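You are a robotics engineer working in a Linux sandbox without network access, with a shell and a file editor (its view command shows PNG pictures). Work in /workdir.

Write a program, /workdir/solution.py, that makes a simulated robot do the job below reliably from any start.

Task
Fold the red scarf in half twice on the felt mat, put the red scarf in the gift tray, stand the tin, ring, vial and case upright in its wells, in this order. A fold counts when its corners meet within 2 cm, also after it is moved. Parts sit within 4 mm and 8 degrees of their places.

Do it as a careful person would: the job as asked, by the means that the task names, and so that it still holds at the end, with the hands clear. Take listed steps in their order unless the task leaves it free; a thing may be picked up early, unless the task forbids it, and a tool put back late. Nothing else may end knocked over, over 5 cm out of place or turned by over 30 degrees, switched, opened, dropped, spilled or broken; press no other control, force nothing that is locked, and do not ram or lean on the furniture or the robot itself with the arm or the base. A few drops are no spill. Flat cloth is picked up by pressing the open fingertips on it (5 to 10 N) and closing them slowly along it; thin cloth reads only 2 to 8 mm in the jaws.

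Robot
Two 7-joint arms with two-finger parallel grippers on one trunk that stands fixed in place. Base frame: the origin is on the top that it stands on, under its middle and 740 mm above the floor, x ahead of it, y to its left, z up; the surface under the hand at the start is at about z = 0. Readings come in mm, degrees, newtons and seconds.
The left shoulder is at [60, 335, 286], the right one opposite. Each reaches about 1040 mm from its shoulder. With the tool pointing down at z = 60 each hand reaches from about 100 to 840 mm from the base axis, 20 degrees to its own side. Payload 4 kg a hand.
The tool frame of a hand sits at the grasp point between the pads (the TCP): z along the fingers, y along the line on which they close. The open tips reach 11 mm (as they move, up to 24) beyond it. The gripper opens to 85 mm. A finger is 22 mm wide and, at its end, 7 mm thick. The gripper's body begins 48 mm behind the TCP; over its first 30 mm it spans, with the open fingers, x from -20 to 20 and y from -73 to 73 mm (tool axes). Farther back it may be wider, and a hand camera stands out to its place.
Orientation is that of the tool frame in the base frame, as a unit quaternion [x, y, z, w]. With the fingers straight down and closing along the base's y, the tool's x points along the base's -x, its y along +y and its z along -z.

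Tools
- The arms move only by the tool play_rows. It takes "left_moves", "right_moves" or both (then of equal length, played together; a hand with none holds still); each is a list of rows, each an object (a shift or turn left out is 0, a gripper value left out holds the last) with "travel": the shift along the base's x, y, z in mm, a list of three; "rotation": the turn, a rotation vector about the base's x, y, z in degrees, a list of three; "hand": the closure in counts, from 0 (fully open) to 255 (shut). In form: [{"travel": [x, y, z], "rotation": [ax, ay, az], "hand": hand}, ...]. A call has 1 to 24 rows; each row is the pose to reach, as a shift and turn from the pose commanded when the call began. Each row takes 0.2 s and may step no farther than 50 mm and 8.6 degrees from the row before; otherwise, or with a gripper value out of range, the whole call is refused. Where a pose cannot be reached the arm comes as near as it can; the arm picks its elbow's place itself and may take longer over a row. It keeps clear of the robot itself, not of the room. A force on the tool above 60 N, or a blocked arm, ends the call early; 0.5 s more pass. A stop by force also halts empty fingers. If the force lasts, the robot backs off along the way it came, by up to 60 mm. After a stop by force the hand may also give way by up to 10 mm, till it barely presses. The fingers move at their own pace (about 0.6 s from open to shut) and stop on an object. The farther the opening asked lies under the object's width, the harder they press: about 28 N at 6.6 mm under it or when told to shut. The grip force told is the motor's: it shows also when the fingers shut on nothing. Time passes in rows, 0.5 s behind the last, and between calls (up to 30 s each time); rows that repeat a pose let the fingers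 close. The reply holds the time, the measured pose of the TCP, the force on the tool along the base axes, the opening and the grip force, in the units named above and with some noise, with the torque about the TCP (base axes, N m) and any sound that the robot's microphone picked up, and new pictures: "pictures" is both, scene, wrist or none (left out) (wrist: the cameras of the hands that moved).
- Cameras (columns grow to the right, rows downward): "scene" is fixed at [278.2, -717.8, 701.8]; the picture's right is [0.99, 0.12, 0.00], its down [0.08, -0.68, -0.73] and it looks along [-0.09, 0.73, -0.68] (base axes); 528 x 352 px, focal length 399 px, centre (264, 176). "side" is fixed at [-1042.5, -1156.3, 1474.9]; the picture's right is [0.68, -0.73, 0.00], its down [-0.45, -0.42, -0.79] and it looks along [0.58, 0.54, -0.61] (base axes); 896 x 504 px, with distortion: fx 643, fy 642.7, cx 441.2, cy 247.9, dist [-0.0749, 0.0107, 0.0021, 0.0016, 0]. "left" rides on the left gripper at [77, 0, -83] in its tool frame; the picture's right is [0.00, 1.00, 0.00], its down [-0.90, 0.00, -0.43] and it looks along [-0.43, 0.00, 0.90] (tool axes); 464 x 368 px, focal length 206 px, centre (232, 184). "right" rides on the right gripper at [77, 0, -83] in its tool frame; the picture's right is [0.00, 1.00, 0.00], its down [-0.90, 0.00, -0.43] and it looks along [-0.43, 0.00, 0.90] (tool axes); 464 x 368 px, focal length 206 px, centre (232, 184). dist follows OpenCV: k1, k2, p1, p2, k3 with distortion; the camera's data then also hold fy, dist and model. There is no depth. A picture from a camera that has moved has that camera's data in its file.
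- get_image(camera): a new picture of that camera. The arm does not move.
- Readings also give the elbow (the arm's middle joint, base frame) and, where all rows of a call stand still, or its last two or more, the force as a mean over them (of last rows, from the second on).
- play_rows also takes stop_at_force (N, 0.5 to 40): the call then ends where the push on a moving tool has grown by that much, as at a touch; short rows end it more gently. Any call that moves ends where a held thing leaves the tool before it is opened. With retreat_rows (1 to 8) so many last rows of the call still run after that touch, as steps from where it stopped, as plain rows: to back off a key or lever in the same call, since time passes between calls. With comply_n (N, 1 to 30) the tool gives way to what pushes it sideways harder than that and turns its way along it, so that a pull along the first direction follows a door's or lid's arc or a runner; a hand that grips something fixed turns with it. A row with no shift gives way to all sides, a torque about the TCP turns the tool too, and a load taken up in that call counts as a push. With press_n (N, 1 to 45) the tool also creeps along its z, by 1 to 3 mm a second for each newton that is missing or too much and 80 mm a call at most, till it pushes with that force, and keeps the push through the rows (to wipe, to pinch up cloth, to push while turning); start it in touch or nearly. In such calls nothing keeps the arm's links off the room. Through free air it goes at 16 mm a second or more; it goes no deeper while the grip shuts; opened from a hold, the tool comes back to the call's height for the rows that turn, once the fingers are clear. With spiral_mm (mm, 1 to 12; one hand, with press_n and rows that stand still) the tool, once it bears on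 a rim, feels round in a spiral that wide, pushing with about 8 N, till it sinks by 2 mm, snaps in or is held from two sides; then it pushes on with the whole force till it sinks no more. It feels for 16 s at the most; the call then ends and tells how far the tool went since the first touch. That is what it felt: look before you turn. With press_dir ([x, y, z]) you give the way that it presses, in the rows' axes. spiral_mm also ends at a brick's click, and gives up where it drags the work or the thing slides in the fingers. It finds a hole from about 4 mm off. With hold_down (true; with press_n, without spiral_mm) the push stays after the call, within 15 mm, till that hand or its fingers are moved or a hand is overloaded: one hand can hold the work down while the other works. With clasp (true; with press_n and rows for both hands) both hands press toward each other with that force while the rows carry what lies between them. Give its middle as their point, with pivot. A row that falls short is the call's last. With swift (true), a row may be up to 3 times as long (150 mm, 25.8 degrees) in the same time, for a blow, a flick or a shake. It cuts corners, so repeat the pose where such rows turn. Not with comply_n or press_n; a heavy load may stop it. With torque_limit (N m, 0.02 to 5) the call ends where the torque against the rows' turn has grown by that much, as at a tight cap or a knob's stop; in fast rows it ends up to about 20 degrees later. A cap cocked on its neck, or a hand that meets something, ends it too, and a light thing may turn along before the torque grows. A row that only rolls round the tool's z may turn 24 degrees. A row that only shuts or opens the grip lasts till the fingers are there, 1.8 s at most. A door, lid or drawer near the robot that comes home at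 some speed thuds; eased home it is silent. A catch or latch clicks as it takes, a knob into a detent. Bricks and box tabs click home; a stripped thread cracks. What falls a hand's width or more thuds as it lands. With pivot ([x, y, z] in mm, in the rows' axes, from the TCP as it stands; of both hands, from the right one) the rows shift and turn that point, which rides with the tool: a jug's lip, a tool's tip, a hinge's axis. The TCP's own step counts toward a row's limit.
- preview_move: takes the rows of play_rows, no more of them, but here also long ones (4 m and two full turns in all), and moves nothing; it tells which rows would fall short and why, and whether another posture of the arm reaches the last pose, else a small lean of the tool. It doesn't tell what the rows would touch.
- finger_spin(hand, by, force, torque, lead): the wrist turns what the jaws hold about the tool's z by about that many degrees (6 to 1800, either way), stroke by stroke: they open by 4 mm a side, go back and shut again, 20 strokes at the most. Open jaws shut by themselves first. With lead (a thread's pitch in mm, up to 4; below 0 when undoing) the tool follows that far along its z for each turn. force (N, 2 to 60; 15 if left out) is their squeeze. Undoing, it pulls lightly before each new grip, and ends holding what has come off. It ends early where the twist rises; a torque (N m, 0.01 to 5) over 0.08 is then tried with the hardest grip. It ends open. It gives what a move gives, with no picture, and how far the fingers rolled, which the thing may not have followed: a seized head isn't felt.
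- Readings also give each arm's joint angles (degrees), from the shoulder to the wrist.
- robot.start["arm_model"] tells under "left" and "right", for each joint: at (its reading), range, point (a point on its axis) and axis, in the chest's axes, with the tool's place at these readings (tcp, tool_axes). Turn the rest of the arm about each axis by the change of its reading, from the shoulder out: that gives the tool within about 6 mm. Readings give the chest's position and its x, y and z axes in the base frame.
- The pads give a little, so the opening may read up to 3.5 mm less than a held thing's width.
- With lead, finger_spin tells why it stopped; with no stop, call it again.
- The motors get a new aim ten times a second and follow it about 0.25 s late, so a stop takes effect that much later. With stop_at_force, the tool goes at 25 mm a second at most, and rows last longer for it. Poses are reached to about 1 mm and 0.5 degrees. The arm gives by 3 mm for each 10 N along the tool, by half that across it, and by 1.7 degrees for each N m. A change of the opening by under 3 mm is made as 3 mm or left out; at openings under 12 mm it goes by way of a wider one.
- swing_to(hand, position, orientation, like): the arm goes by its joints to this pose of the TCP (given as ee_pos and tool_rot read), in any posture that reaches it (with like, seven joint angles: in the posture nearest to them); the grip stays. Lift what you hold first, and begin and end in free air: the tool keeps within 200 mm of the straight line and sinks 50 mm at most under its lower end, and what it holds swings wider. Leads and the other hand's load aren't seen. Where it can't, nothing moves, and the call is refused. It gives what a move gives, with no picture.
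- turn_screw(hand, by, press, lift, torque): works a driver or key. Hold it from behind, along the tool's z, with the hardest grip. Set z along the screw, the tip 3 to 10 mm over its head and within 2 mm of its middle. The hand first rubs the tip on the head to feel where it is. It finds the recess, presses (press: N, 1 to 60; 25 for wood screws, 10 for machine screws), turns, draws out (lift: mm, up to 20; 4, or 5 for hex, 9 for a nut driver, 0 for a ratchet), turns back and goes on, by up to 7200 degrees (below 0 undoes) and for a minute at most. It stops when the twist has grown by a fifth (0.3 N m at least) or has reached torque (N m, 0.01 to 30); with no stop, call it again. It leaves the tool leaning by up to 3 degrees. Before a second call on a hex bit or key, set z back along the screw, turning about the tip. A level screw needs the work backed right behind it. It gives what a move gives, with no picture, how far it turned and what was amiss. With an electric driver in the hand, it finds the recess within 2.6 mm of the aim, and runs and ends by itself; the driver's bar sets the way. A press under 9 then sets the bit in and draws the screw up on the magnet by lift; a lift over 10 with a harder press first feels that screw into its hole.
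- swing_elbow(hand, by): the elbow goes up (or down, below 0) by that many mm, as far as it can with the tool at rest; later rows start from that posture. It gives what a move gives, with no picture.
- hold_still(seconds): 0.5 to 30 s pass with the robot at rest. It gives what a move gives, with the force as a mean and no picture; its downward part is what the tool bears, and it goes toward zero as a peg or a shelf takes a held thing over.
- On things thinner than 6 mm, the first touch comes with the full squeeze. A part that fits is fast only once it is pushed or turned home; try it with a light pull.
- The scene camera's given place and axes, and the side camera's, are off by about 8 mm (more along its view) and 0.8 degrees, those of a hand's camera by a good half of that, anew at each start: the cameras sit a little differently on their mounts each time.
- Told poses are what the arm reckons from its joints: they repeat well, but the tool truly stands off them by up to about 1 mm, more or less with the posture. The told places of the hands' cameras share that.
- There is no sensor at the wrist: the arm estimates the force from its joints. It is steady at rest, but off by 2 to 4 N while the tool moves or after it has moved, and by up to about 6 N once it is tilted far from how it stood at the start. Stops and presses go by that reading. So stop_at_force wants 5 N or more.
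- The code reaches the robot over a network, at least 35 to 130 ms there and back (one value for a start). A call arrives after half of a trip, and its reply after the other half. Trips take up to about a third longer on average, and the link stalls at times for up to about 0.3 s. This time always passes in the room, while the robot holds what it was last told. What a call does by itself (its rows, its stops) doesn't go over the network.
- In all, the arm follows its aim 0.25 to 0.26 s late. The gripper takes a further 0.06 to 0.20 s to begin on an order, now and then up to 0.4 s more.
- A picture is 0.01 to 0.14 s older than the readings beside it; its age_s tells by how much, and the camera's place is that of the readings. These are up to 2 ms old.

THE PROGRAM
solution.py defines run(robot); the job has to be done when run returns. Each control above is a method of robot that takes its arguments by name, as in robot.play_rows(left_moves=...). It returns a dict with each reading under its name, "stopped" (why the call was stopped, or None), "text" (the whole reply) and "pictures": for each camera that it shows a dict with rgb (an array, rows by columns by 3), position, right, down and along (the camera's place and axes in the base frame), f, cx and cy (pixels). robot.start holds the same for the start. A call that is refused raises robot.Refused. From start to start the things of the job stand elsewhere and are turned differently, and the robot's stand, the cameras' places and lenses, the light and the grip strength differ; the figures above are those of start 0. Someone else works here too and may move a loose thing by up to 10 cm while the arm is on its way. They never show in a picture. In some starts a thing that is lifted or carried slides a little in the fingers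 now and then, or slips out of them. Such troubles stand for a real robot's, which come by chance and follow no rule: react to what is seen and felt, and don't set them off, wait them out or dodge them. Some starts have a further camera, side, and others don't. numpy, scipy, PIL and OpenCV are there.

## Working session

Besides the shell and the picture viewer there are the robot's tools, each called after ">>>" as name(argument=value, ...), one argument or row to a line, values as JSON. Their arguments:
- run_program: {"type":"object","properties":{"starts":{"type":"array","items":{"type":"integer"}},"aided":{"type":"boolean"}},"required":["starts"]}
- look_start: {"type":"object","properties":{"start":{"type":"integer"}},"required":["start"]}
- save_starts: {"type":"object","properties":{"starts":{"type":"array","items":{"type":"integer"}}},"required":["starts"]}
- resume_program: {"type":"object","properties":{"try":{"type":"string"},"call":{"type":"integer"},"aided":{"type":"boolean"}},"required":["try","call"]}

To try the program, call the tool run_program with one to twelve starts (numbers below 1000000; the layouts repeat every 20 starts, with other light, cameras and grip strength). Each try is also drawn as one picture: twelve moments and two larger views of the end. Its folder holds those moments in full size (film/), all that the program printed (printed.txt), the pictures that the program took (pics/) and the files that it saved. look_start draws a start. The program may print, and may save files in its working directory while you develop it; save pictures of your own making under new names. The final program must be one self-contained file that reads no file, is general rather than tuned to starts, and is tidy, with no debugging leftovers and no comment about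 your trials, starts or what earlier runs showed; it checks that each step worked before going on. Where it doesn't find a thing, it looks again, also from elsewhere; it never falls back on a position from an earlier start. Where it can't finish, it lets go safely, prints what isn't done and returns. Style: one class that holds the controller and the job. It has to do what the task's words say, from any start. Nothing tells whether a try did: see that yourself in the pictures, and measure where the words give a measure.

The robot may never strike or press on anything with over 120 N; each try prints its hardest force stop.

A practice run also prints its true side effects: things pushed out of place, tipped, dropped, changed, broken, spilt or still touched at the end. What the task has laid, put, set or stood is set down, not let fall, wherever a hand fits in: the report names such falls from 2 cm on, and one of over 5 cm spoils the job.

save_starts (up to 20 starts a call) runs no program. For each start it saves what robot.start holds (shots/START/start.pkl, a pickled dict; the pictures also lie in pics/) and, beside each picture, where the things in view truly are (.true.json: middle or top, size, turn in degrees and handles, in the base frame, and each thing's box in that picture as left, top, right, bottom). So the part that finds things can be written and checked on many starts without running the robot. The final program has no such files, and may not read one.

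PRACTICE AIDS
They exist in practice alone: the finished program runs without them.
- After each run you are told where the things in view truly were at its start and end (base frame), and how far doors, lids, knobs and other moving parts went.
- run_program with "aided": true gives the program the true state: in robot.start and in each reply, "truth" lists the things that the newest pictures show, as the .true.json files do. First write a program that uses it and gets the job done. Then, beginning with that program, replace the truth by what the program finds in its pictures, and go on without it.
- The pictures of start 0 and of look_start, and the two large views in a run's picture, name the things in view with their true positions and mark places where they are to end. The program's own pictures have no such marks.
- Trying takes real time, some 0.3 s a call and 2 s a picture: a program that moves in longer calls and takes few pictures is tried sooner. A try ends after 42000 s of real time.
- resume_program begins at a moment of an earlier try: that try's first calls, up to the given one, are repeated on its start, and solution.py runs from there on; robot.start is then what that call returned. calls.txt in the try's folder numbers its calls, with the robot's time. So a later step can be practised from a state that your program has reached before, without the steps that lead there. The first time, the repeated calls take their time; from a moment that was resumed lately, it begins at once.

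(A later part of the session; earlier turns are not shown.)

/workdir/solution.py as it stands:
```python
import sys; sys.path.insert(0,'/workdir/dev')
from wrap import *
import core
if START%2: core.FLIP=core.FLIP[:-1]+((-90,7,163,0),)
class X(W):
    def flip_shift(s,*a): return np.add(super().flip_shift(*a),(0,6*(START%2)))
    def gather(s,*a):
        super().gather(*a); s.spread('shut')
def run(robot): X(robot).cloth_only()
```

```bash
cd /workdir; cat dev/p1_motion.py dev/p4_parts.py
```

```text
    # ------------------------------------------------------------------ readings and kinematics

    def call(self, name, **args):
        self.now = getattr(self.robot, name)(**args)
        return self.now

    def pos(self, side):
        return np.array(self.now[side + "_ee_pos"], float)

    def ori(self, side):
        return Rot.from_quat(self.now[side + "_tool_rot"])

    def width(self, side):
        return float(self.now[side + "_width"])

    @staticmethod
    def tool(yaw, tilt=0.0):
        return Rot.from_euler("z", yaw, degrees=True) * DOWN * Rot.from_euler("y", -tilt, degrees=True)

    @staticmethod
    def counts(width):
        return int(round(np.clip(255 * (1 - width / 85.0), 0, 255)))

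    @staticmethod
    def tip(width):
        """How far the fingertips reach beyond the TCP at this opening."""
        return 24.0 - 13.0 * (width / 85.0) ** 2

    def wrist(self, side, pos, rot):
        """The wrist's centre, seen from the shoulder."""
        return pos - WRIST * rot.apply(UP) - self.shoulder[side]

    def strain(self, side, pos, rot):
        """How far the wrist would be outside the room in which the arm works well."""
        reach = self.wrist(side, pos, rot)
        distance = np.linalg.norm(reach)
        return max(0.0, NEAR - distance, distance - FAR, 190.0 - np.linalg.norm(reach[:2]))

    def leaning(self, side, pos, yaw, toward=None):
        """The pose at pos that leans no more than its reach asks, along the arm or along the bearing given."""
        pos = np.array(pos, float)
        toward = self.bearing(pos - self.shoulder[side]) if toward is None else toward
        hinge = np.r_[self.heading(toward + 90), 0]
        turns = [Rot.from_rotvec(hinge * np.radians(lean)) * self.tool(yaw) for lean in sorted(range(-36, 37), key=abs)]
        return pos, min(turns, key=lambda rot: self.strain(side, pos, rot))

    def within(self, side, point, least, most):
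        """The point, shifted along the arm until it lies between these distances from the shoulder."""
        out = point - self.shoulder[side][:2]
        return point + out * (np.clip(np.linalg.norm(out), least, most) / np.linalg.norm(out) - 1)

    def chain(self, side, joints):
        """TCP, tool axes, and a point and the axis of each joint."""
        model = self.model[side]
        turn, shift = self.chest_axes, self.chest
        points, axes = np.empty((7, 3)), np.empty((7, 3))
        steps = Rot.from_rotvec(model["axis"] * np.radians(joints - model["at"])[:, None]).as_matrix()
        for i in range(7):
            points[i] = turn @ model["point"][i] + shift
            axes[i] = turn @ model["axis"][i]
            turn = turn @ steps[i]
            shift = points[i] - turn @ model["point"][i]
        return turn @ model["tcp"] + shift, turn @ model["tool_axes"].T, points, axes

    def posture(self, side, pos, rot):
        """Joint angles that reach a pose with the elbow up, or None."""
        model, goal = self.model[side], rot.as_matrix()
        low, high = model["range"].T + np.array([[1.5], [-1.5]])
        joints = np.array([self.bearing(self.wrist(side, pos, rot)) * np.sign(model["axis"][0][2]), 25, 0, 100, 0, 55, 0])
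        _, facing, _, axes = self.chain(side, joints)
        twist = Rot.from_matrix(goal @ facing.T).as_quat()
        joints[6] = (np.degrees(2 * np.arctan2(twist[:3] @ axes[6], twist[3])) + 180) % 360 - 180
        for step in range(60):
            joints = np.clip(joints, low, high)
            tcp, facing, points, axes = self.chain(side, joints)
            error = np.r_[(pos - tcp) / 300.0, Rot.from_matrix(goal @ facing.T).as_rotvec()]
            if step > 5 and np.abs(error).max() < 2e-3:
                return joints
            jacobian = np.vstack([np.cross(axes, tcp - points).T / 300.0, axes.T])
            inverse = jacobian.T @ np.linalg.inv(jacobian @ jacobian.T + 2e-3 * np.eye(6))
            upright = -0.3 * np.radians(joints) * (np.arange(7) == 2) * (step < 25)
            change = inverse @ error + upright - inverse @ (jacobian @ upright)
            joints = joints + np.degrees(change * min(1.0, 0.4 / max(np.abs(change).max(), 1e-9)))
        return None

    def stance(self, side, pos, rot):
        """A pose as the wrist's radius and bearing about the shoulder, height, unwrapped yaw and the hand's lean."""
        reach = self.wrist(side, pos, rot)
        _, _, z, w = (DOWN.inv() * rot).as_quat()
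        bearing = self.bearing(reach)
        yaw = bearing + (-np.degrees(2 * np.arctan2(z, w)) - bearing) % 360
        lean = np.degrees((self.tool(yaw).inv() * rot).as_rotvec())
        return np.r_[np.linalg.norm(reach[:2]), bearing, pos[2], yaw, lean[:2]]

    def from_stance(self, side, stance):
        radius, bearing, z, yaw = stance[:4]
        rot = self.tool(yaw) * Rot.from_rotvec(np.radians(np.r_[stance[4:], 0]))
        return np.r_[self.shoulder[side][:2] + radius * self.heading(bearing) + WRIST * rot.apply(UP)[:2], z], rot

    # ------------------------------------------------------------------ moving

    def rows(self, rows, **options):
        return self.call("play_rows", **{side + "_moves": r for side, r in rows.items()}, **options)

    def grip(self, sides, *widths):
        self.rows({side: [{"hand": self.counts(w)} for w in widths] for side in sides})

    def spaced(self, paths, step):
        """Rows of poses through the waypoints of each hand; a waypoint is a position or (position, rotation)."""
        last = {side: (self.pos(side), self.ori(side)) for side in paths}
        rows = []
        for waypoints in zip(*paths.values()):
            goal = {s: w if isinstance(w, tuple) else (w, last[s][1]) for s, w in zip(paths, waypoints)}
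            legs = {s: (goal[s][0] - last[s][0], (goal[s][1] * last[s][1].inv()).as_rotvec()) for s in paths}
            count = max(1, *(int(np.ceil(max(np.linalg.norm(shift) / step, np.degrees(np.linalg.norm(turn)) / 8.0)))
                             for shift, turn in legs.values()))
            rows += [{s: (last[s][0] + f * shift, Rot.from_rotvec(f * turn) * last[s][1])
                      for s, (shift, turn) in legs.items()} for f in np.arange(1, count + 1) / count]
            last = goal
        return rows

    def near(self, side, pos, rot, distance=6.0):
        return (np.linalg.norm(self.pos(side) - pos) < distance
                and np.degrees((rot * self.ori(side).inv()).magnitude()) < distance / 2)

    def follow(self, rows, grip=None, **options):
        """Plays rows of poses; tells whether the hands got through them."""
        hand = {} if grip is None else {"hand": self.counts(grip)}
        while rows:
            batch, rows = rows[:24], rows[24:]
            moves = {}
            for side in batch[0]:
                here, back = self.pos(side), self.ori(side).inv()
                moves[side] = [{"travel": (row[side][0] - here).tolist(),
                                "rotation": np.degrees((row[side][1] * back).as_rotvec()).tolist(), **hand}
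                               for row in batch]
            if self.rows(moves, **options)["stopped"] or not all(self.near(s, *p, 8.0) for s, p in batch[-1].items()):
                return False
            rows = rows and self.spaced({side: [row[side] for row in rows] for side in rows[0]}, 49.0)
        return True

    def move(self, paths, step=45.0, **options):
        return self.follow(self.spaced(paths, step), **options)

    def swing(self, side, pos, rot):
        """Goes by the joints, to an elbow-up posture where there is one."""
        like = self.posture(side, pos, rot)
        try:
            self.call("swing_to", hand=side, position=pos.tolist(), orientation=rot.as_quat().tolist(),
                      **({} if like is None else {"like": like.tolist()}))
        except self.robot.Refused:
            return False
        return self.near(side, pos, rot)

    def orbit(self, side, pos, rot, step=40.0):
        """Poses round the shoulder, the way that keeps the wrist within its reach and its range of turn."""
        start, end = self.stance(side, self.pos(side), self.ori(side)), self.stance(side, pos, rot)
        span = end - start
        length = np.linalg.norm([span[0], np.radians(span[1]) * max(start[0], end[0]), span[2]])
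        count = int(max(length / step, np.linalg.norm(span[3:]) / 7.5)) + 1
        return [self.from_stance(side, start + span * (k + 1) / count) for k in range(count)]

    def travel(self, side, pos, rot, **options):
        """Takes an empty hand through free air."""
        if self.move({side: self.orbit(side, pos, rot)}, step=48.0, **options):
            return True
        self.rise(side, 200.0)
        return (self.swing(side, np.r_[pos[:2], max(pos[2], 160.0)], rot)
                and self.move({side: [(pos, rot)]}, **options))

    def rise(self, side, z, **options):
        if self.pos(side)[2] < z - 3:
            self.move({side: [np.r_[self.pos(side)[:2], z]]}, **options)

    def view_from(self, side, point, z, yaw):
        """A view from a pose in free air, or None where the hand does not get there."""
        if self.travel(side, *self.leaning(side, np.r_[point, z], yaw), grip=85.0):
            return self.look(side)
        return None

    def park(self, side):
        """Takes a hand up and over to its own side of the scarf."""
        sign = SIDES[side]
        aside = sign * max(335.0, sign * self.scarf[side][1] + 200.0)
        if not self.travel(side, *self.leaning(side, [350.0, aside, 360.0], 180.0), grip=85.0):
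            raise RuntimeError(f"the {side} hand cannot get out of the way")

    # ------------------------------------------------------------------ handling the parts

    def well(self, name):
        return self.insert[:2] + self.turned([PARTS[name][2], 0], self.insert[5])

    def study_wells(self):
        """Measures the insert from two sides and notes which parts stand in their wells. Gives the views."""
        for _ in range(3):
            self.rise("right", 130.0)
            above = self.within("right", self.insert[:2] + self.turned([10, 0], self.insert[5]), 240, 640)
            views = [self.view_from("right", above, 130.0, yaw + self.insert[5]) for yaw in (270, 180)]
            if all(views):
                pose, support = self.fit(views, "insert", self.snap(views[0], "insert", self.insert, 12)[0])
                if support > 0.45:
                    self.insert = pose
                    seated = [name for name in PARTS if name in self.handled and self.seated(name, views)]
                    self.done = [step for step in self.done if step not in PARTS] + seated
                    return views
            self.find_tray()
        raise RuntimeError("the wells cannot be made out")

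    def seated(self, name, views):
        """Whether a part stands on the floor of its well."""
        home = np.r_[self.well(name), WELL_FLOOR, 0, 0, self.insert[5]]
        pose, support = self.fit(views, name, home, free=(0, 1, 2), reaches=(4, 3, 2))
        self.report(name, home, pose, support)
        return support > 0.6 and np.linalg.norm(pose[:2] - home[:2]) < 3.5 and pose[2] < WELL_FLOOR + HIGH[name]

    def report(self, *args):
        pass

    def search(self, name, mistaken):
        """Looks at the table round the tray, from one place after the other, until the part seems to show."""
        def fresh(place):
            return all(np.linalg.norm(place - other) > 25 for other in mistaken)

        self.rise("right", 200.0)
        best = LIKELY
        for offset in ((120, -70), (-60, -110), (260, -110), (60, 90), (-200, -80), (330, 60)):
            point = self.within("right", self.insert[:2] + self.turned(offset, self.insert[5]), 320, 600)
            view = np.linalg.norm(point) > 230 and self.view_from(
                "right", point, 330.0, 180.0 + self.bearing(point - self.shoulder["right"][:2]))
            if not view:
                continue
            for other in PARTS:
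                if other not in self.done:
                    pose, support = self.find_part(view, other, 0.0, fresh)
                    if support > (best if other == name else SURE[other] + 0.1):
                        self.loose[other], best = pose, support if other == name else best
            if best > SURE[name] + 0.1:
                break
        return name in self.loose

    def holding(self, name, foot, yaw, tilt):
        """The pose of the hand that holds a part with its foot here: the fingers leave its lowest 10 mm free."""
        rot = self.tool(yaw, tilt)
        c, s = self.heading(abs(tilt))
        return foot + (10.5 + 11 * s + 8 * c) * UP - (self.tip(PARTS[name][0]) - 8) * rot.apply(UP), rot

    def others(self, name):
        """Place, radius and top of the other parts, as far as they are known."""
        feet = {**self.loose, **{other: np.r_[self.well(other), WELL_FLOOR] for other in PARTS if other in self.done}}
        return [(foot[:2], PARTS[other][0] * (0.7 if other == "case" else 0.5), foot[2] + PARTS[other][1])
                for other, foot in feet.items() if other != name]

    def crowding(self, name, pos, rot):
        """How near the open hand comes to the other parts, the tray and the robot's own posts; 0 when clear."""
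        half = PARTS[name][0] / 2 + OPEN_BY / 2 + 4
        balls = np.array([[x, s * half, 14, 5] for x in (-7, 7) for s in (-1, 1)]
                         + [[0, s * 55, -62, 24] for s in (-1, 1)] + [[84, s * 12, -86, 16] for s in (-1, 1)], float)
        spots = pos + rot.apply(balls[:, :3])
        posts = self.others(name) + [(self.shoulder["right"][:2], 55, 400), (self.chest[:2], 60, 900)]
        gaps = [np.maximum(np.linalg.norm(spots[:, :2] - place, axis=1) - radius, spots[:, 2] - top)
                for place, radius, top in posts]
        x, y = self.turned(spots[:, :2] - self.insert[:2], -self.insert[5]).T
        wall = np.abs(np.maximum(np.abs(x) - 107, np.abs(y - 107) - 148)) - 2
        gaps.append(np.maximum(wall, spots[:, 2] - 30))
        return float(np.clip(10 + balls[:, 3] - np.min(gaps, 0), 0, None).sum())

    def goal(self, name, pose):
        """Where a part goes: into its well, or first back to the table if it has come to rest elsewhere in the tray."""
        return self.origin if pose[2] > 0 else np.r_[self.well(name), WELL_FLOOR]

    def plan(self, name, pose):
        """Yaw at the part, yaw at its goal and the tilt kept between them, so that the part stays upright."""
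        def awkward(foot, yaw, tilt):
            pos, rot = self.holding(name, foot, yaw, tilt)
            twist = (yaw - self.bearing(self.wrist("right", pos, rot))) % 360
            return 10 * (self.strain("right", pos, rot) + max(0, abs(twist - 180) - 160))

        seat, plans = self.goal(name, pose), []
        for tilt in range(0, 37, 3):
            drop = min((self.insert[5] + a for a in (180, 0)), key=lambda yaw: awkward(seat, yaw, tilt))
            for yaw in (pose[5] + np.arange(0, 360, 90) if name == "case" else np.arange(0, 360, 15)):
                if all(abs((yaw - other + 180) % 360 - 180) > 20 for other in self.blocked[name]):
                    cost = (tilt + awkward(seat, drop, tilt) + awkward(pose[:3], yaw, tilt)
                            + 3 * self.crowding(name, *self.holding(name, pose[:3], yaw, tilt))
                            + 6 * abs(self.heading(yaw - self.insert[5])[0]) + 0.01 * abs(yaw % 360 - 200))
                    plans.append((cost, yaw, drop, tilt))
        if not plans:
            raise RuntimeError(f"the hand cannot get at the {name}")
        return min(plans)[1:]

    def approach(self, name):
        """Comes down over a part, look by look, following it if it is moved. Gives the grasp that fits, or None."""
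        mistaken, plan, planned, level = [], None, None, 0
        for _ in range(24):
            if name not in self.loose and not self.search(name, mistaken):
                return None
            pose = self.loose[name]
            if plan is None or np.linalg.norm(pose[:2] - planned[:2]) > 8:
                plan, planned, level = self.plan(name, pose), pose, 0
            yaw, drop, tilt = plan
            yaw += (pose[5] - planned[5] + 45) % 90 - 45
            pos, rot = self.holding(name, pose[:3], yaw, tilt)
            if level == len(HOVERS):
                return pose, yaw, drop, tilt
            self.rise("right", pos[2] + HOVERS[level])
            if not self.travel("right", pos + HOVERS[level] * UP, rot, grip=PARTS[name][0] + OPEN_BY):
                self.blocked[name].append(yaw)
                plan = None
                continue
            seen, support = self.find_part(self.look("right"), name, pose[2],
                                           lambda place: np.linalg.norm(place - pose[:2]) < 130)
            self.report(name, pose, seen, support)
            if support < SURE[name] - 0.15 * (pose[2] > 0):
                if level == 0:
                    mistaken.append(pose[:2])
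                del self.loose[name]
                plan, self.blocked[name] = None, []
                continue
            self.loose[name] = seen
            level += np.linalg.norm(seen[:2] - pose[:2]) < (8 if level == 0 else 2.5)
        return None

    def holds(self, name):
        return abs(self.width("right") - PARTS[name][0] + 1.5) < 3.5 and self.now["right_grip_force"] > 3

    def in_hand(self, name, foot, turn):
        """Measures how far the held part has slid down. Gives its foot in the tool's frame; None if gone or askew."""
        view, rot = self.look("right"), self.ori("right")
        if not self.holds(name):
            return None
        expected = np.r_[self.pos("right") + rot.apply(foot), 0, 0, self.bearing(rot.apply([0, 1, 0])) + turn]
        pose, support = max((self.fit([view], name, expected - [0, 0, slid, 0, 0, 0], free=(2,))
                             for slid in (0, 4, 8, 12)), key=lambda found: found[1])
        self.report(name, expected, pose, support)
        return rot.inv().apply(pose[:3] - self.pos("right")) if support > 0.3 else None

    def set_down(self):
        """Lowers the hand until what it holds, or a finger, bears on something, and lets go."""
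        if self.now["right_grip_force"] > 1.5 and self.width("right") > 10:
            self.move({"right": [np.r_[self.pos("right")[:2], 22.0]]}, step=4.0, stop_at_force=6.0)
        self.grip(["right"], self.width("right") + 7)
        self.move({"right": [self.pos("right") + 30 * UP]}, step=10.0)

    def pick(self, name, pose, yaw, tilt):
        """Grips a part and lifts it. Gives its foot in the tool's frame, or None."""
        width = PARTS[name][0]
        pos, rot = self.holding(name, pose[:3], yaw, tilt)
        self.move({"right": [(pos + (HOVERS[-1] - 4) * UP, rot)]})
        if not self.move({"right": [(pos, rot)]}, step=6.0, stop_at_force=8.0):
            self.blocked[name].append(yaw)
        else:
            self.grip(["right"], width - 1.3 - 112 / self.strength["right"])     # about 18 N: the case is brittle
            if self.holds(name):
                foot = self.ori("right").inv().apply(pose[:3] - self.pos("right")) * (1, 0, 1)
                self.move({"right": [pos + CARRY * UP]}, step=12.0)
                held = self.in_hand(name, foot, 0.0)
                if held is not None and np.linalg.norm(held - foot) < 4:
                    return foot
                self.set_down()
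        self.grip(["right"], width + OPEN_BY)
        return None

    def carry(self, name, foot, place, rot):
        """Takes the held part over a place, as low as the things on its way allow. Tells whether it arrives."""
        way = np.array([pos[:2] for pos, _ in self.orbit("right", np.r_[place, CARRY] - rot.apply(foot), rot, 20.0)])
        tops = [top for at, radius, top in self.others(name)
                if np.linalg.norm(way - at, axis=1).min() < radius + 0.7 * PARTS[name][0] + 20]
        tops += [height for other, (_, height, _) in PARTS.items() if other not in (name, *self.done, *self.loose)]
        goal = np.r_[place, max([CARRY] + [top + 12 for top in tops])] - rot.apply(foot)
        self.rise("right", goal[2])
        return self.move({"right": self.orbit("right", goal, rot, 20.0)}) and self.holds(name)

    def seat(self, name, foot, rot):
        """Sets the part that is held over its well into it, and lets go."""
        def hand(z):
            return np.r_[self.well(name), z] - rot.apply(foot), rot

        self.move({"right": [hand(INSERT_TOP + 20)]}, step=12.0)
        held = self.in_hand(name, foot, 0.0)
        if held is not None and np.linalg.norm(held - foot) > 3:
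            foot = held
        if self.holds(name):
            self.move({"right": [hand(INSERT_TOP + 6)]}, step=12.0)
            self.move({"right": [hand(WELL_FLOOR - 1.5)]}, step=2.0, stop_at_force=6.0)
        if self.holds(name) and self.pos("right")[2] > hand(WELL_FLOOR + 2.5)[0][2]:
            self.rows({"right": [{}] * 3}, press_n=10.0, press_dir=[0, 0, -1], spiral_mm=4.0)
        clear = np.r_[self.turned([0, max(0.0, PARTS[name][0] - 32) / 9], self.insert[5]), 0.5]     # of the tray's wall
        self.rows({"right": [{"hand": self.counts(PARTS[name][0] + 5), "travel": clear.tolist()}] * 3})
        self.move({"right": [self.pos("right") + 36 * UP]}, step=9.0)

    def stand(self, name, views):
        """One try at standing a part in its well."""
        if name in self.handled:
            pose, support = max((self.find_part(view, name, INSERT_TOP - 2, lambda place: True) for view in views),
                                key=lambda found: found[1])
            if support > SURE[name] - 0.15:
                self.loose[name] = pose
        grasp = self.approach(name)
        if grasp is None:
            raise RuntimeError(f"the {name} is not in sight")
        pose, yaw, drop, tilt = grasp
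        foot = self.pick(name, pose, yaw, tilt)
        if foot is None:
            return
        goal, rot = self.goal(name, pose), self.tool(drop, tilt)
        self.handled.add(name)
        self.blocked[name] = []
        del self.loose[name]
        if pose[2] == 0:
            self.origin = pose[:3]
        if self.carry(name, foot, goal[:2], rot) and pose[2] == 0:
            self.seat(name, foot, rot)
        else:
            self.loose[name] = np.r_[(self.pos("right") + self.ori("right").apply(foot))[:2], 0, 0, 0, drop]
            self.set_down()

    def stand_parts(self):
        for _ in range(14):
            views = self.study_wells()
            waiting = [name for name in PARTS if name not in self.done]
            if not waiting:
                return
            self.stand(waiting[0], views)
        raise RuntimeError("the parts do not stay in their wells")

    # ------------------------------------------------------------------ the job

    def let_go(self):
        """Sets down whatever a hand still holds, opens the jaws and lifts the hands."""
        for side in SIDES:
            try:
                if self.now[side + "_grip_force"] > 5 and self.width(side) > 0.25:
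                    self.move({side: [np.r_[self.pos(side)[:2], 30.0]]}, step=10.0, stop_at_force=8.0)
                self.grip([side], min(85.0, self.width(side) + 25))
                self.rise(side, 200.0)
            except self.robot.Refused as refusal:
                print(f"The {side} hand could not be cleared: {refusal}")

    def work(self):
        try:
            self.survey()
            crease, angle = self.fold_once()
            self.done.append("first fold")
            self.fold_again(crease, angle)
            self.done.append("second fold")
            self.stow_scarf(crease, angle)
            self.done.append("scarf in the tray")
            self.stand_parts()
            self.rise("right", 220.0)
            print("The scarf lies folded in the tray and the four parts stand in their wells.")
        except (RuntimeError, self.robot.Refused) as trouble:
            self.let_go()
            missing = [step for step in ("first fold", "second fold", "scarf in the tray", *PARTS)
                       if step not in self.done]
            print(f"Stopped: {trouble}. Not done: {', '.join(missing)}.")


def run(robot):
    Job(robot).work()
```

```bash
cd /workdir; cat dev/p2_vision.py; cat dev/wrap.py; cat dev/full_wrapper.py; cat dev/final.py
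```

```text
    # ------------------------------------------------------------------ pictures

    @staticmethod
    def develop(picture):
        """A view: the picture's tones and the camera as the arm tells it."""
        rgb = np.asarray(picture["rgb"], np.float32)
        logs = np.log(cv2.GaussianBlur(rgb, (0, 0), 0.6) + 6)
        return {"tones": np.dstack([logs.mean(2), logs[..., 0] - logs[..., 1], logs[..., 2] - logs[..., 1]]),
                "redness": rgb[..., 0] - rgb[..., 1],
                "told": (np.array(picture["position"], float),
                         np.array([picture[k] for k in ("right", "down", "along")], float).T),
                "f": picture["f"], "centre": np.array([picture["cx"], picture["cy"]]) - 0.5}

    @staticmethod
    def mounted(view, mount):
        """The view with its camera corrected by a shift and a turn on its mount."""
        eye, axes = view["told"]
        return dict(view, eye=eye + axes @ mount[:3], axes=axes @ Rot.from_rotvec(np.radians(mount[3:])).as_matrix())

    def look(self, side):
        view = self.develop(self.rows({side: [{}]}, pictures="wrist")["pictures"][side])
        if side not in self.cast:
            self.learn_cast(side, view)
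        view["tones"] -= self.cast.get(side, 0.0)
        return self.mounted(view, self.mount[side])

    def learn_cast(self, side, view):
        """Takes the colour cast of a camera and the light from the felt round the scarf, once that shows."""
        scarf = self.cloth(view)
        felt = cv2.dilate(scarf, np.ones((25, 25), np.uint8)) > cv2.dilate(scarf, np.ones((9, 9), np.uint8))
        if scarf.sum() > 3000:
            self.cast[side] = (np.median(view["tones"][felt], 0) - FELT) * (RED + BLUE)

    @staticmethod
    def project(view, points):
        local = (points - view["eye"]) @ view["axes"]
        return view["f"] * local[..., :2] / np.maximum(local[..., 2:], 1e-3) + view["centre"]

    @staticmethod
    def ground(view, pixels, z):
        """Where the rays through these pixels meet the level z; rays that do not go down end far away."""
        rays = np.c_[(pixels - view["centre"]) / view["f"], np.ones(len(pixels))] @ view["axes"].T
        return view["eye"][:2] + rays[:, :2] * (z - view["eye"][2]) / np.minimum(rays[:, 2:], -1e-3)

    @staticmethod
    def sample(image, pixels):
        """Values between the pixels; NaN outside the picture."""
        if image.ndim == 3:
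            return np.stack([Job.sample(image[..., k], pixels) for k in range(3)], -1)
        return map_coordinates(image, [pixels[..., 1], pixels[..., 0]], order=1, cval=np.nan)

    @staticmethod
    def heading(angle):
        return np.array([np.cos(np.radians(angle)), np.sin(np.radians(angle))])

    @staticmethod
    def bearing(vector):
        return float(np.degrees(np.arctan2(vector[1], vector[0])))

    @staticmethod
    def turned(vectors, angle):
        c, s = Job.heading(angle)
        return np.asarray(vectors, float) @ np.array([[c, s], [-s, c]])

    # ------------------------------------------------------------------ seeing the scarf

    @staticmethod
    def cloth(view):
        """Mask of the largest red patch, with the dots of its pattern filled."""
        tones = view["tones"]
        red = ((tones[..., 1] > 0.65) & (tones[..., 2] > -0.25)).astype(np.uint8)
        red = cv2.morphologyEx(red, cv2.MORPH_CLOSE, np.ones((9, 9), np.uint8))
        patches = cv2.findContours(red, cv2.RETR_EXTERNAL, cv2.CHAIN_APPROX_NONE)[0]
        mask = np.zeros_like(red)
        if patches:
            cv2.drawContours(mask, [max(patches, key=cv2.contourArea)], 0, 1, -1)
        return mask

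    def hem(self, view):
        """Pixels, to a fraction, at which the scarf borders on the mat."""
        contours = cv2.findContours(self.cloth(view), cv2.RETR_EXTERNAL, cv2.CHAIN_APPROX_NONE)[0]
        if not contours or len(contours[0]) < 40:
            return np.empty((0, 2))
        border = contours[0][:, 0].astype(float)
        along = np.roll(border, -4, 0) - np.roll(border, 4, 0)
        outward = np.c_[-along[:, 1], along[:, 0]] / np.maximum(np.linalg.norm(along, axis=1), 1e-6)[:, None]
        probes = border[:, None] + np.arange(-3, 3.01, 0.5)[:, None] * outward[:, None]
        redness, tones = self.sample(view["redness"], probes), self.sample(view["tones"], probes)
        inner, outer = redness[:, :3].max(1), redness[:, -1]
        on_mat = ((tones[:, -1, 0] > tones[:, 0, 0] - 0.35) & (tones[:, -1, 1] < 0.25) & (tones[:, -1, 2] > -0.35)
                  & (inner - outer > 20))
        share = np.clip((redness - outer[:, None]) / np.maximum(inner - outer, 1)[:, None], 0, 1)
        return (border + (0.5 * share[:, 3:].sum(1) - 1.75)[:, None] * outward)[on_mat]

    def flat_scarf(self, views):
        """Rough middle and angle of the flat scarf, or None unless all of it shows."""
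        points = np.vstack([self.ground(v, self.hem(v), MAT) for v in views]).astype(np.float32)
        if len(points) < 100:
            return None
        middle, size, angle = cv2.minAreaRect(points)
        if np.abs(np.array(size) - SCARF).max() > 30:
            return None
        return np.r_[middle, (angle + 45) % 90 - 45]

    def calibrate(self, views, square):
        """Finds the camera's mount and the scarf's square that agree best with its hem in all views."""
        hems = [self.hem(v)[::2] for v in views]

        def misfit(x):
            points = np.vstack([self.ground(self.mounted(v, x[:6]), h, MAT) for v, h in zip(views, hems)])
            return np.r_[np.abs(self.turned(points - x[6:8], -x[8])).max(1) - x[9] / 2, x[:3] / 5, x[3:6] / 0.5]

        rough = least_squares(misfit, np.r_[np.zeros(6), square, SCARF], loss="soft_l1", f_scale=5)
        fine = least_squares(misfit, rough.x, loss="cauchy", f_scale=0.6)
        errors = np.split(np.abs(fine.fun[:-6]), np.cumsum([len(h) for h in hems])[:-1])
        return fine.x[:6], fine.x[6:9], max(np.percentile(e, 70) for e in errors if len(e))

    # ------------------------------------------------------------------ seeing rigid things
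    # A thing is drawn as edge points: place, direction, and the mix of tones that rises by 1 to the right of it.

    @staticmethod
    def arc(radius, z, rise, middle=(0.0, 0.0), toward=0.0, span=360.0, count=32):
        angles = np.radians(toward + ((np.arange(count) + 0.5) / count - 0.5) * span)
        c, s = np.cos(angles), np.sin(angles)
        return np.c_[middle[0] + radius * c, middle[1] + radius * s, np.full(count, z), -s, c, np.zeros(count),
                     np.tile(rise, (count, 1))]

    @staticmethod
    def stroke(start, end, rise, count=8):
        start, span = np.array(start, float), np.subtract(end, start)
        return np.c_[start + np.linspace(0.14, 0.86, count)[:, None] * span,
                     np.tile(np.r_[span / np.linalg.norm(span), rise], (count, 1))]

    def flanks(self, radius, height, toward, rise):
        """The two sides of an upright cylinder that is seen from this bearing; the tones rise inward."""
        flank = radius * self.heading(toward + 90)
        return np.vstack([self.stroke(np.r_[flank, height], np.r_[flank, 0], rise, 6),
                          self.stroke(np.r_[-flank, 0], np.r_[-flank, height], rise, 6)])

    def square(self, side, z, rises, middle=(0.0, 0.0)):
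        corners = [np.r_[self.heading(90 * k - 45) * side / 2 ** 0.5 + middle, z] for k in range(5)]
        return np.vstack([self.stroke(a, b, rise, 10) for a, b, rise in zip(corners, corners[1:], rises)])

    def drawing(self, name, eye):
        """The edges of a thing, in its own frame, that a camera at eye sees."""
        if name == "tin":
            return np.vstack([self.arc(24.1, 25.0, -BLUE / 0.13 - LIGHT / 0.3), self.arc(20.5, 25.0, -RED / 0.08)])
        near = self.bearing(eye)
        if name == "ring":
            return np.vstack([self.arc(10.55, 26.3, LIGHT / 0.3, count=24), self.flanks(16.2, 25, near, (RED - BLUE) / 0.1),
                              self.arc(15.2, 1.0, (BLUE - RED) / 0.15, toward=near, span=170, count=12),
                              self.arc(16.2, 25.0, (BLUE - RED) / 0.08, toward=near + 180, span=170, count=6)])
        if name == "vial":
            return np.vstack([self.arc(8.6, 31.3, (-RED - 0.2 * LIGHT) / 0.2, toward=near, span=130, count=16),
                              self.arc(9.85, 41.4, -LIGHT / 0.15, toward=near, span=170, count=12),
                              self.flanks(11.1, 30, near, -(RED + 0.2 * LIGHT) / 0.15)])
        if name == "case":
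            walls = [eye[:2] @ self.heading(90 * k) > 22 + 0.05 * eye[2] for k in range(4)]
            return self.square(44.0, 29.0, [-LIGHT / 0.3 if shows else (RED - BLUE) / 0.35 for shows in walls])
        edges = [self.stroke((106, 41.4, INSERT_TOP), (-106, 41.4, INSERT_TOP), (LIGHT - RED) / 0.3, 24)]
        for part, (width, _, place) in PARTS.items():
            if part in self.done:
                seat = np.r_[place, 0, WELL_FLOOR, np.zeros(6)]
                edges.append(self.drawing(part, eye - seat[:3]) + seat)
            elif part in self.handled:
                continue
            elif part == "case":
                edges.append(self.square(width + 2, INSERT_TOP, [LIGHT / 0.12] * 4, (place, 0)))
            else:
                edges.append(self.arc(width / 2 + 1, INSERT_TOP, LIGHT / 0.12, (place, 0)))
        return np.vstack(edges)

    @staticmethod
    def attitude(pose):
        return Rot.from_euler("zyx", pose[:2:-1], degrees=True)

    def seen_edges(self, view, name, pose):
        return self.drawing(name, self.attitude(pose).inv().apply(view["eye"] - pose[:3]))

    def imaged(self, view, edges, pose):
        """Pixels of the edge points of a thing at this pose, and the normals there."""
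        turn = self.attitude(pose).as_matrix().T
        points = edges[:, :3] @ turn + pose[:3]
        pixels = self.project(view, points)
        along = self.project(view, points + 0.5 * edges[:, 3:6] @ turn) - pixels
        return pixels, np.c_[-along[:, 1], along[:, 0]] / np.maximum(np.linalg.norm(along, axis=1), 1e-9)[:, None]

    def contrast(self, view, edges, pixels, normals):
        step = self.sample(view["tones"], pixels + normals) - self.sample(view["tones"], pixels - normals)
        return np.nan_to_num((step * edges[:, 6:]).sum(-1))

    def snap(self, view, name, pose, reach):
        """Slides a thing's drawing over the picture by up to reach pixels; gives the best pose and its support."""
        edges = self.seen_edges(view, name, pose)
        pixels, normals = self.imaged(view, edges, pose)
        grid = np.arange(-reach, reach + 0.1, max(1.0, reach / 8))
        shifts = np.stack(np.meshgrid(grid, grid), -1).reshape(-1, 2)
        support = np.clip(self.contrast(view, edges, pixels + shifts[:, None], normals), -1, 1).mean(1)
        level = pose[2] + edges[:, 2].mean()
        anchor = self.project(view, np.r_[pose[:2], level])
        place = self.ground(view, anchor + shifts[[support.argmax()]], level)[0]
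        return np.r_[place, pose[2:]], support.max()

    def fit(self, views, name, pose, free=None, reaches=(4, 2)):
        """Draws a thing onto the nearest edges in the views; gives its pose and the share of it that shows."""
        pose = np.array(pose, float)
        free = list(free or ((0, 1, 5) if name in ("case", "insert") else (0, 1)))
        for reach in reaches:
            matches = []
            for view in views:
                edges = self.seen_edges(view, name, pose)
                pixels, normals = self.imaged(view, edges, pose)
                steps = np.arange(-reach - 0.5, reach + 0.51, 0.5)
                rise = self.contrast(view, edges, pixels + steps[:, None, None] * normals, normals)
                best = (rise * np.exp(-0.5 * (steps[:, None] / reach) ** 2))[1:-1].argmax(0) + 1
                before, peak, after = (rise[best + k, np.arange(len(best))] for k in (-1, 0, 1))
                nudge = np.clip(0.25 * (after - before) / np.maximum(2 * peak - before - after, 1e-6), -0.5, 0.5)
                matches.append((view, edges, pixels + (steps[best] + nudge)[:, None] * normals, normals,
                                np.sqrt(np.clip(peak, 0, 1))))

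            def misfit(change, start=pose, matches=matches):
                trial = start.copy()
                trial[free] += change
                return np.concatenate([((self.imaged(v, e, trial)[0] - found) * n).sum(1) * weight
                                       for v, e, found, n, weight in matches] + [change / 100])

            pose[free] += least_squares(misfit, np.zeros(len(free)), loss="cauchy", f_scale=reach / 5).x
        rises = [self.contrast(v, e, *self.imaged(v, e, pose)) for v, e, *_ in matches]
        return pose, float(np.clip(np.concatenate(rises), -1, 1).mean())

    def find_insert(self, view):
        """Pose of the purple insert, its y toward the tray's bay, or None."""
        tones = view["tones"]
        purple = ((tones[..., 1] > 0.17) & (tones[..., 1] < 0.55) & (tones[..., 2] > 0.11)).astype(np.uint8)
        purple = cv2.morphologyEx(purple, cv2.MORPH_OPEN, np.ones((3, 3), np.uint8))
        for patch in cv2.findContours(purple, cv2.RETR_EXTERNAL, cv2.CHAIN_APPROX_NONE)[0]:
            points = self.ground(view, patch[:, 0].astype(float), INSERT_TOP).astype(np.float32)
            middle, size, angle = cv2.minAreaRect(points)
            if 180 < max(size) < 230 and 50 < min(size) < 100:
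                angle += 90 * (size[1] > size[0])
                starts = [self.snap(view, "insert", np.r_[middle, 0, 0, 0, (a + 180) % 360 - 180], 8)[0]
                          for a in (angle, angle + 180)]
                pose, support = max((self.fit([view], "insert", p) for p in starts), key=lambda found: found[1])
                if support > 0.35:
                    return pose
        return None

    def in_tray_frame(self, points):
        return self.turned(points[..., :2] - self.insert[:2], -self.insert[5])

    def could_stand(self, place, z):
        """Whether a part could stand here: raised in the tray, else round it and clear of the robot's posts."""
        x, y = self.in_tray_frame(place)
        if z > 0:
            return abs(x) < 104 and -40 < y < 250
        return (abs(x) < 450 and -300 < y < 260 and not (abs(x) < 115 and -50 < y < 262)
                and min(np.linalg.norm(place - post[:2]) for post in (self.chest, self.shoulder["right"])) > 60)

    def blobs(self, view, name, level):
        """Places, on this level, of the patches that have a part's colour and size; the clearest first."""
        tone, size, _, reds, blues = CUES[name]
        size *= view["f"] / (view["eye"][2] - level)
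        cue = (view["tones"] @ tone).astype(np.float32)
        peaks = cv2.GaussianBlur(cue, (0, 0), 0.5 * size) - cv2.GaussianBlur(cue, (0, 0), 1.2 * size)
        _, red, blue = cv2.split(cv2.GaussianBlur(view["tones"], (0, 0), 1.0))
        tinted = (reds[0] < red) & (red < reds[1]) & (blues[0] < blue) & (blue < blues[1])
        rows, columns = np.nonzero((peaks == maximum_filter(peaks, 7)) & (peaks > 0.02) & tinted)
        return self.ground(view, np.c_[columns, rows][np.argsort(-peaks[rows, columns])].astype(float), level)

    def find_part(self, view, name, z, allowed):
        """Pose and support of the likeliest upright part with its foot at z, at the places that are allowed."""
        level = z + CUES[name][2]
        reach = round(12 * view["f"] / (view["eye"][2] - level))
        yaws = range(0, 90, 10) if name == "case" else (0,)
        places = [place for place in self.blobs(view, name, level) if self.could_stand(place, z) and allowed(place)]
        starts = [self.snap(view, name, np.r_[place, z, 0, 0, yaw], reach)
                  for place in places[:36 // len(yaws)] for yaw in yaws]
        fits = [self.fit([view], name, pose) for pose, _ in sorted(starts, key=lambda start: -start[1])[:3]]
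        return max(fits, key=lambda found: found[1], default=(None, 0.0))
"""Logging subclass for practice runs; the truth is only written down, never used."""
import os,time,pickle,sys,traceback,numpy as np
from PIL import Image
import core
from core import *
_f=open('log.txt','w')
def log(*a): _f.write(' '.join(str(x) for x in a)+'\n'); _f.flush()
import re
START=int((re.findall(r'start(\d+)',os.getcwd()) or [0])[-1])
def ri(v): return str(np.round(np.array(v,float)).astype(int).tolist()).replace(' ','')
def r1(v): return str(np.round(np.array(v,float),1).tolist()).replace(' ','')
NAMES=dict(tin='hair pin tin',ring='wooden scarf ring',vial='glitter vial',case='brooch case')
SKIP={'call','rows','follow','move','press','grip','travel','round_shoulder','swing','rise','view_from','look','carry_cloth','carry','<listcomp>','<dictcomp>','<genexpr>'}
class W(Job):
    n=0
    def __init__(s,robot):
        super().__init__(robot); s.truth={}; s.note(robot.start); s.last={}
    def note(s,o):
        for x in o.get('truth',[]) or []: s.truth[x['name']+('_top' if 'top' in x else '')]=dict(x,n=s.n)
    def tag(s):
        f=sys._getframe(2)
        while f.f_code.co_name in SKIP: f=f.f_back
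        return f.f_code.co_name
    def call(s,name,**k):
        t=time.time(); s.n+=1; tag=s.tag()
        try: o=super().call(name,**k)
        except s.robot.Refused as e:
            log(f'[{s.n} {tag} {name}] REFUSED',e); raise
        line=f"[{s.n} {tag} {name.replace('play_rows','')}] r{time.time()-t:.0f} t={o.get('clock')}"
        for h in SIDES:
            if h+'_moves' in k or k.get('hand')==h: line+=f" {h[0]}{r1(o[h+'_ee_pos'])} F{ri(o[h+'_contact_force'])} w{o[h+'_width']} g{o[h+'_grip_force']:.0f} q{ri(o[h+'_joint angles'])}"
        s.note(o)
        for x in o.get('truth',[]) or []:
            if x['name']=='red scarf': d=f" S{ri(x['own_corners'])} top{x['top_z']:.0f} op{x['lies_open']}"
            elif x['name'] in NAMES.values() or (x['name']=='gift tray' and 'centre' in x): d=f" {x['name'].split()[-1]}{ri(x['centre'])}y{x['yaw']:.0f}t{x['tilt']:.0f}"
            else: continue
            if s.last.get(x['name'])!=d: line+=d; s.last[x['name']]=d
        log(line,*[l for l in o['text'].split('\n') if not l.startswith(('clock','left_','right_','chest','left joints allow','right joints allow','left mean','right mean','picture'))])
        for cam,p in (o.get('pictures') or {}).items():
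            f=f'v{s.n:03d}_{tag}_{cam}'; Image.fromarray(np.asarray(p['rgb'],np.uint8)).save(f+'.png')
            pickle.dump({**{a:b for a,b in p.items() if a!='rgb'},'ee':o.get(cam+'_ee_pos'),'rot':o.get(cam+'_tool_rot'),'w':o.get(cam+'_width'),'truth':s.truth,'mount':s.mount.get(cam),'cast':s.cast.get(cam),'insert':s.insert,'done':list(s.done),'handled':set(s.handled)},open(f+'.pkl','wb'))
        return o
    def corners(s): return np.array(s.truth['red scarf']['own_corners']) if 'red scarf' in s.truth else None
    def spread(s,name,ref=None):
        C=s.corners()
        if C is None: return
        t=s.truth['red scarf']; D=max(np.linalg.norm(C[i]-C[j]) for i in range(4) for j in range(i))
        log('R',name,ri(C[:,:2]-(C[:,:2].mean(0) if ref is None else ref)),'z',ri(C[:,2]),'max',round(D),'top',round(t['top_z']),'op',t['lies_open'])
    def study_scarf(s,side,views):
        super().study_scarf(side,views); log('R scarf',side,r1(s.scarf[side]),'mount',r1(s.mount[side]))
    def ridge(s,h,o):
        r=super().ridge(h,o); log('R ridge',h,round(r,1),s.width(h)); return r
    def pinch(s,spots,*a):
        log('R var',s.strength['left'],s.strength['right']); super().pinch(spots,*a); log('R pinch',[s.width(h) for h in spots],'g',[s.now[h+'_grip_force'] for h in spots])
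    def crease_ends(s,*a):
        r=super().crease_ends(*a); s.spread('flip '+ri(r['left']-r['right'])); return r
    def red_share(s,*a):
        r=super().red_share(*a); s.spread(f'lifted {r:.2f} w{s.width("left")},{s.width("right")}'); return r
    def report_bay(s,x,y): log('R bay',ri([x.min(),x.max(),y.min()-BAY,y.max()-BAY]))
    def cloth_only(s):
        try:
            s.survey(); O,a=s.fold_once(); s.fold_again(O,a); s.stow_scarf(O,a)
        except (RuntimeError,s.robot.Refused) as e: s.let_go(); print(e)
    def fold_once(s):
        O,a=super().fold_once(); C=s.corners()
        if C is not None: log('R lay1',ri(C[:,0]-O[0]),'d',ri((C[0]-C[3])[:2]),ri((C[1]-C[2])[:2]))
        return O,a
    def flip_shift(s,far,near,*a):
        r=super().flip_shift(far,near,*a); log('R seen',r1(far),r1(near),'shift',r1(r)); return r
    def stow_scarf(s,*a):
        try: super().stow_scarf(*a)
        finally: s.spread('tray')
    def study_wells(s):
        v=super().study_wells(); tr=s.truth.get('gift tray'); out=[]
        for name in PARTS:
            t=s.truth.get(NAMES[name])
            if t and tr and name in s.handled: out.append(f"{name}{'+' if name in s.done else '-'}{ri(np.array(t['centre'])-np.r_[tr['centre'][:2]+s.turned([PARTS[name][2],-107],tr['yaw']+90),8+PARTS[name][1]/2])}t{t['tilt']:.0f}")
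        log('R wells',r1(s.insert[[0,1,5]]),*out); return v
    def plan(s,name,*a):
        r=super().plan(name,*a); log('R plan',name,ri(a[0][:2]),ri(r)); return r
    def report(s,name,expected,pose,support):
        t=s.truth.get(NAMES[name])
        log('R',sys._getframe(1).f_code.co_name,name,'seen',r1((pose-expected)[:3]) if pose is not None else None,round(support,2),*(['true',r1(np.array(t['centre'])-[0,0,PARTS[name][1]/2]-expected[:3]),'tilt',t['tilt']] if t else []))
    def let_go(s):
        log('R FAIL',traceback.format_exc().strip().split('\n')[-1]); super().let_go()
    def parts_only(s):
        try:
            s.survey(); s.stand_parts()
            s.rise('right',220.)
        except (RuntimeError,s.robot.Refused) as e: s.let_go(); print(e)
import sys; sys.path.insert(0,'/workdir/dev')
from wrap import *
def run(robot): W(robot).work()
"""Builds solution.py from core.py without the logging hooks."""
import re
s=open('/workdir/dev/core.py').read()
s=re.sub(r'    def report\w*\(self[^\n]*\n        pass\n\n?','',s)
s=re.sub(r' *self\.report\w*\([^\n]*\n','',s)
s=re.sub(r'\n\n\n+(    [^ ])',r'\n\n\1',s)
assert 'report(' not in s and 'report_' not in s
open('/workdir/solution.py','w').write(s); compile(s,'solution.py','exec')
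print(len(s.split('\n')),'lines; long:',[i+1 for i,l in enumerate(s.split('\n')) if len(l)>120])
```

```bash
cd /workdir; ls -d */ | tail -5; ls tries 2>/dev/null | tail -15; cat cs.py; cat tr.py; cat solution.py
```

```text
dev/
pics/
runs/
shots/
start0/
"""compact cloth summary: differences C1-C2, C0-C3, top pair - bottom pair"""
import sys,glob,re,json,numpy as np
T=[]
for f in sorted(glob.glob(f'runs/{sys.argv[1]}_start*/log.txt'),key=lambda f:int(re.findall(r'start(\d+)',f)[0])):
    out=re.findall(r'start(\d+)',f)[0]
    for l in open(f):
        if not l.startswith('R '): continue
        w=l.split()
        if w[1]=='var': out+=f' s{float(w[2]):.0f}'
        if w[1]=='ridge': out+=f' {w[2][0]}{w[3]}'
        if w[1]=='lay1': out+=' '+w[2]+w[4]+w[5]
        if w[1]=='FAIL': out+=' FAIL '+l[20:].strip()
        if w[1]=='bay': out+=' bay'+w[2]
        m=re.search(r'(\[\[.*?\]\]) z (\S+) max (\d+)',l)
        if m and w[1] in sys.argv[2:]+['flip','tray']:
            C=np.array(json.loads(m.group(1))); C=C-C.mean(0)
            out+=f"\n    {' '.join(l[2:l.index('[[')].split()[:3])[:22] if w[1]!='flip' else 'flip'} {str(C.round().astype(int).tolist()).replace(' ','')} z{max(json.loads(m.group(2)))} ={m.group(3)}" if w[1]!='tray' else f" -> {str(C.round().astype(int).tolist()).replace(' ','')} z{max(json.loads(m.group(2)))} =={m.group(3)}"
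            if w[1]=='tray': T.append(np.r_[C.ravel(),int(m.group(3))])
    print(out)
T=np.array(T); print('median',np.median(T,0).round(1),'spreads',sorted(T[:,-1].astype(int).tolist()))
"""corner tracks relative to the first line: python3 tr.py RUN_START regex"""
import sys,re,json,numpy as np
ref=None
for l in open(f'runs/{sys.argv[1]}/log.txt'):
    m=re.match(r'\[(\d+) (\w+)',l); s=re.search(r' S(\[\[.*?\]\])',l)
    if not m or not re.search(sys.argv[2],m.group(2)): continue
    hands=' '.join(f'{h}z{z} F{f} w{w}' for h,z,f,w in re.findall(r' ([lr])\[[^,]*,[^,]*,([^\]]*)\] F(\S+) w(\S+)',l))
    c=''
    if s:
        C=np.array(json.loads(s.group(1)))
        if ref is None: ref=C[:,:2].mean(0).round()
        C[:,:2]-=ref.astype(int); c=str(C.tolist()).replace(' ','')
    print(m.group(1),m.group(2)[:6],hands,c,l.split(' q[')[-1].split(']',1)[-1].split(' S[')[0][:90].strip() if 'stop' in l else '')
import sys; sys.path.insert(0,'/workdir/dev')
from wrap import *
import core
if START%2: core.FLIP=core.FLIP[:-1]+((-90,7,163,0),)
class X(W):
    def flip_shift(s,*a): return np.add(super().flip_shift(*a),(0,6*(START%2)))
    def gather(s,*a):
        super().gather(*a); s.spread('shut')
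def run(robot): X(robot).cloth_only()
```

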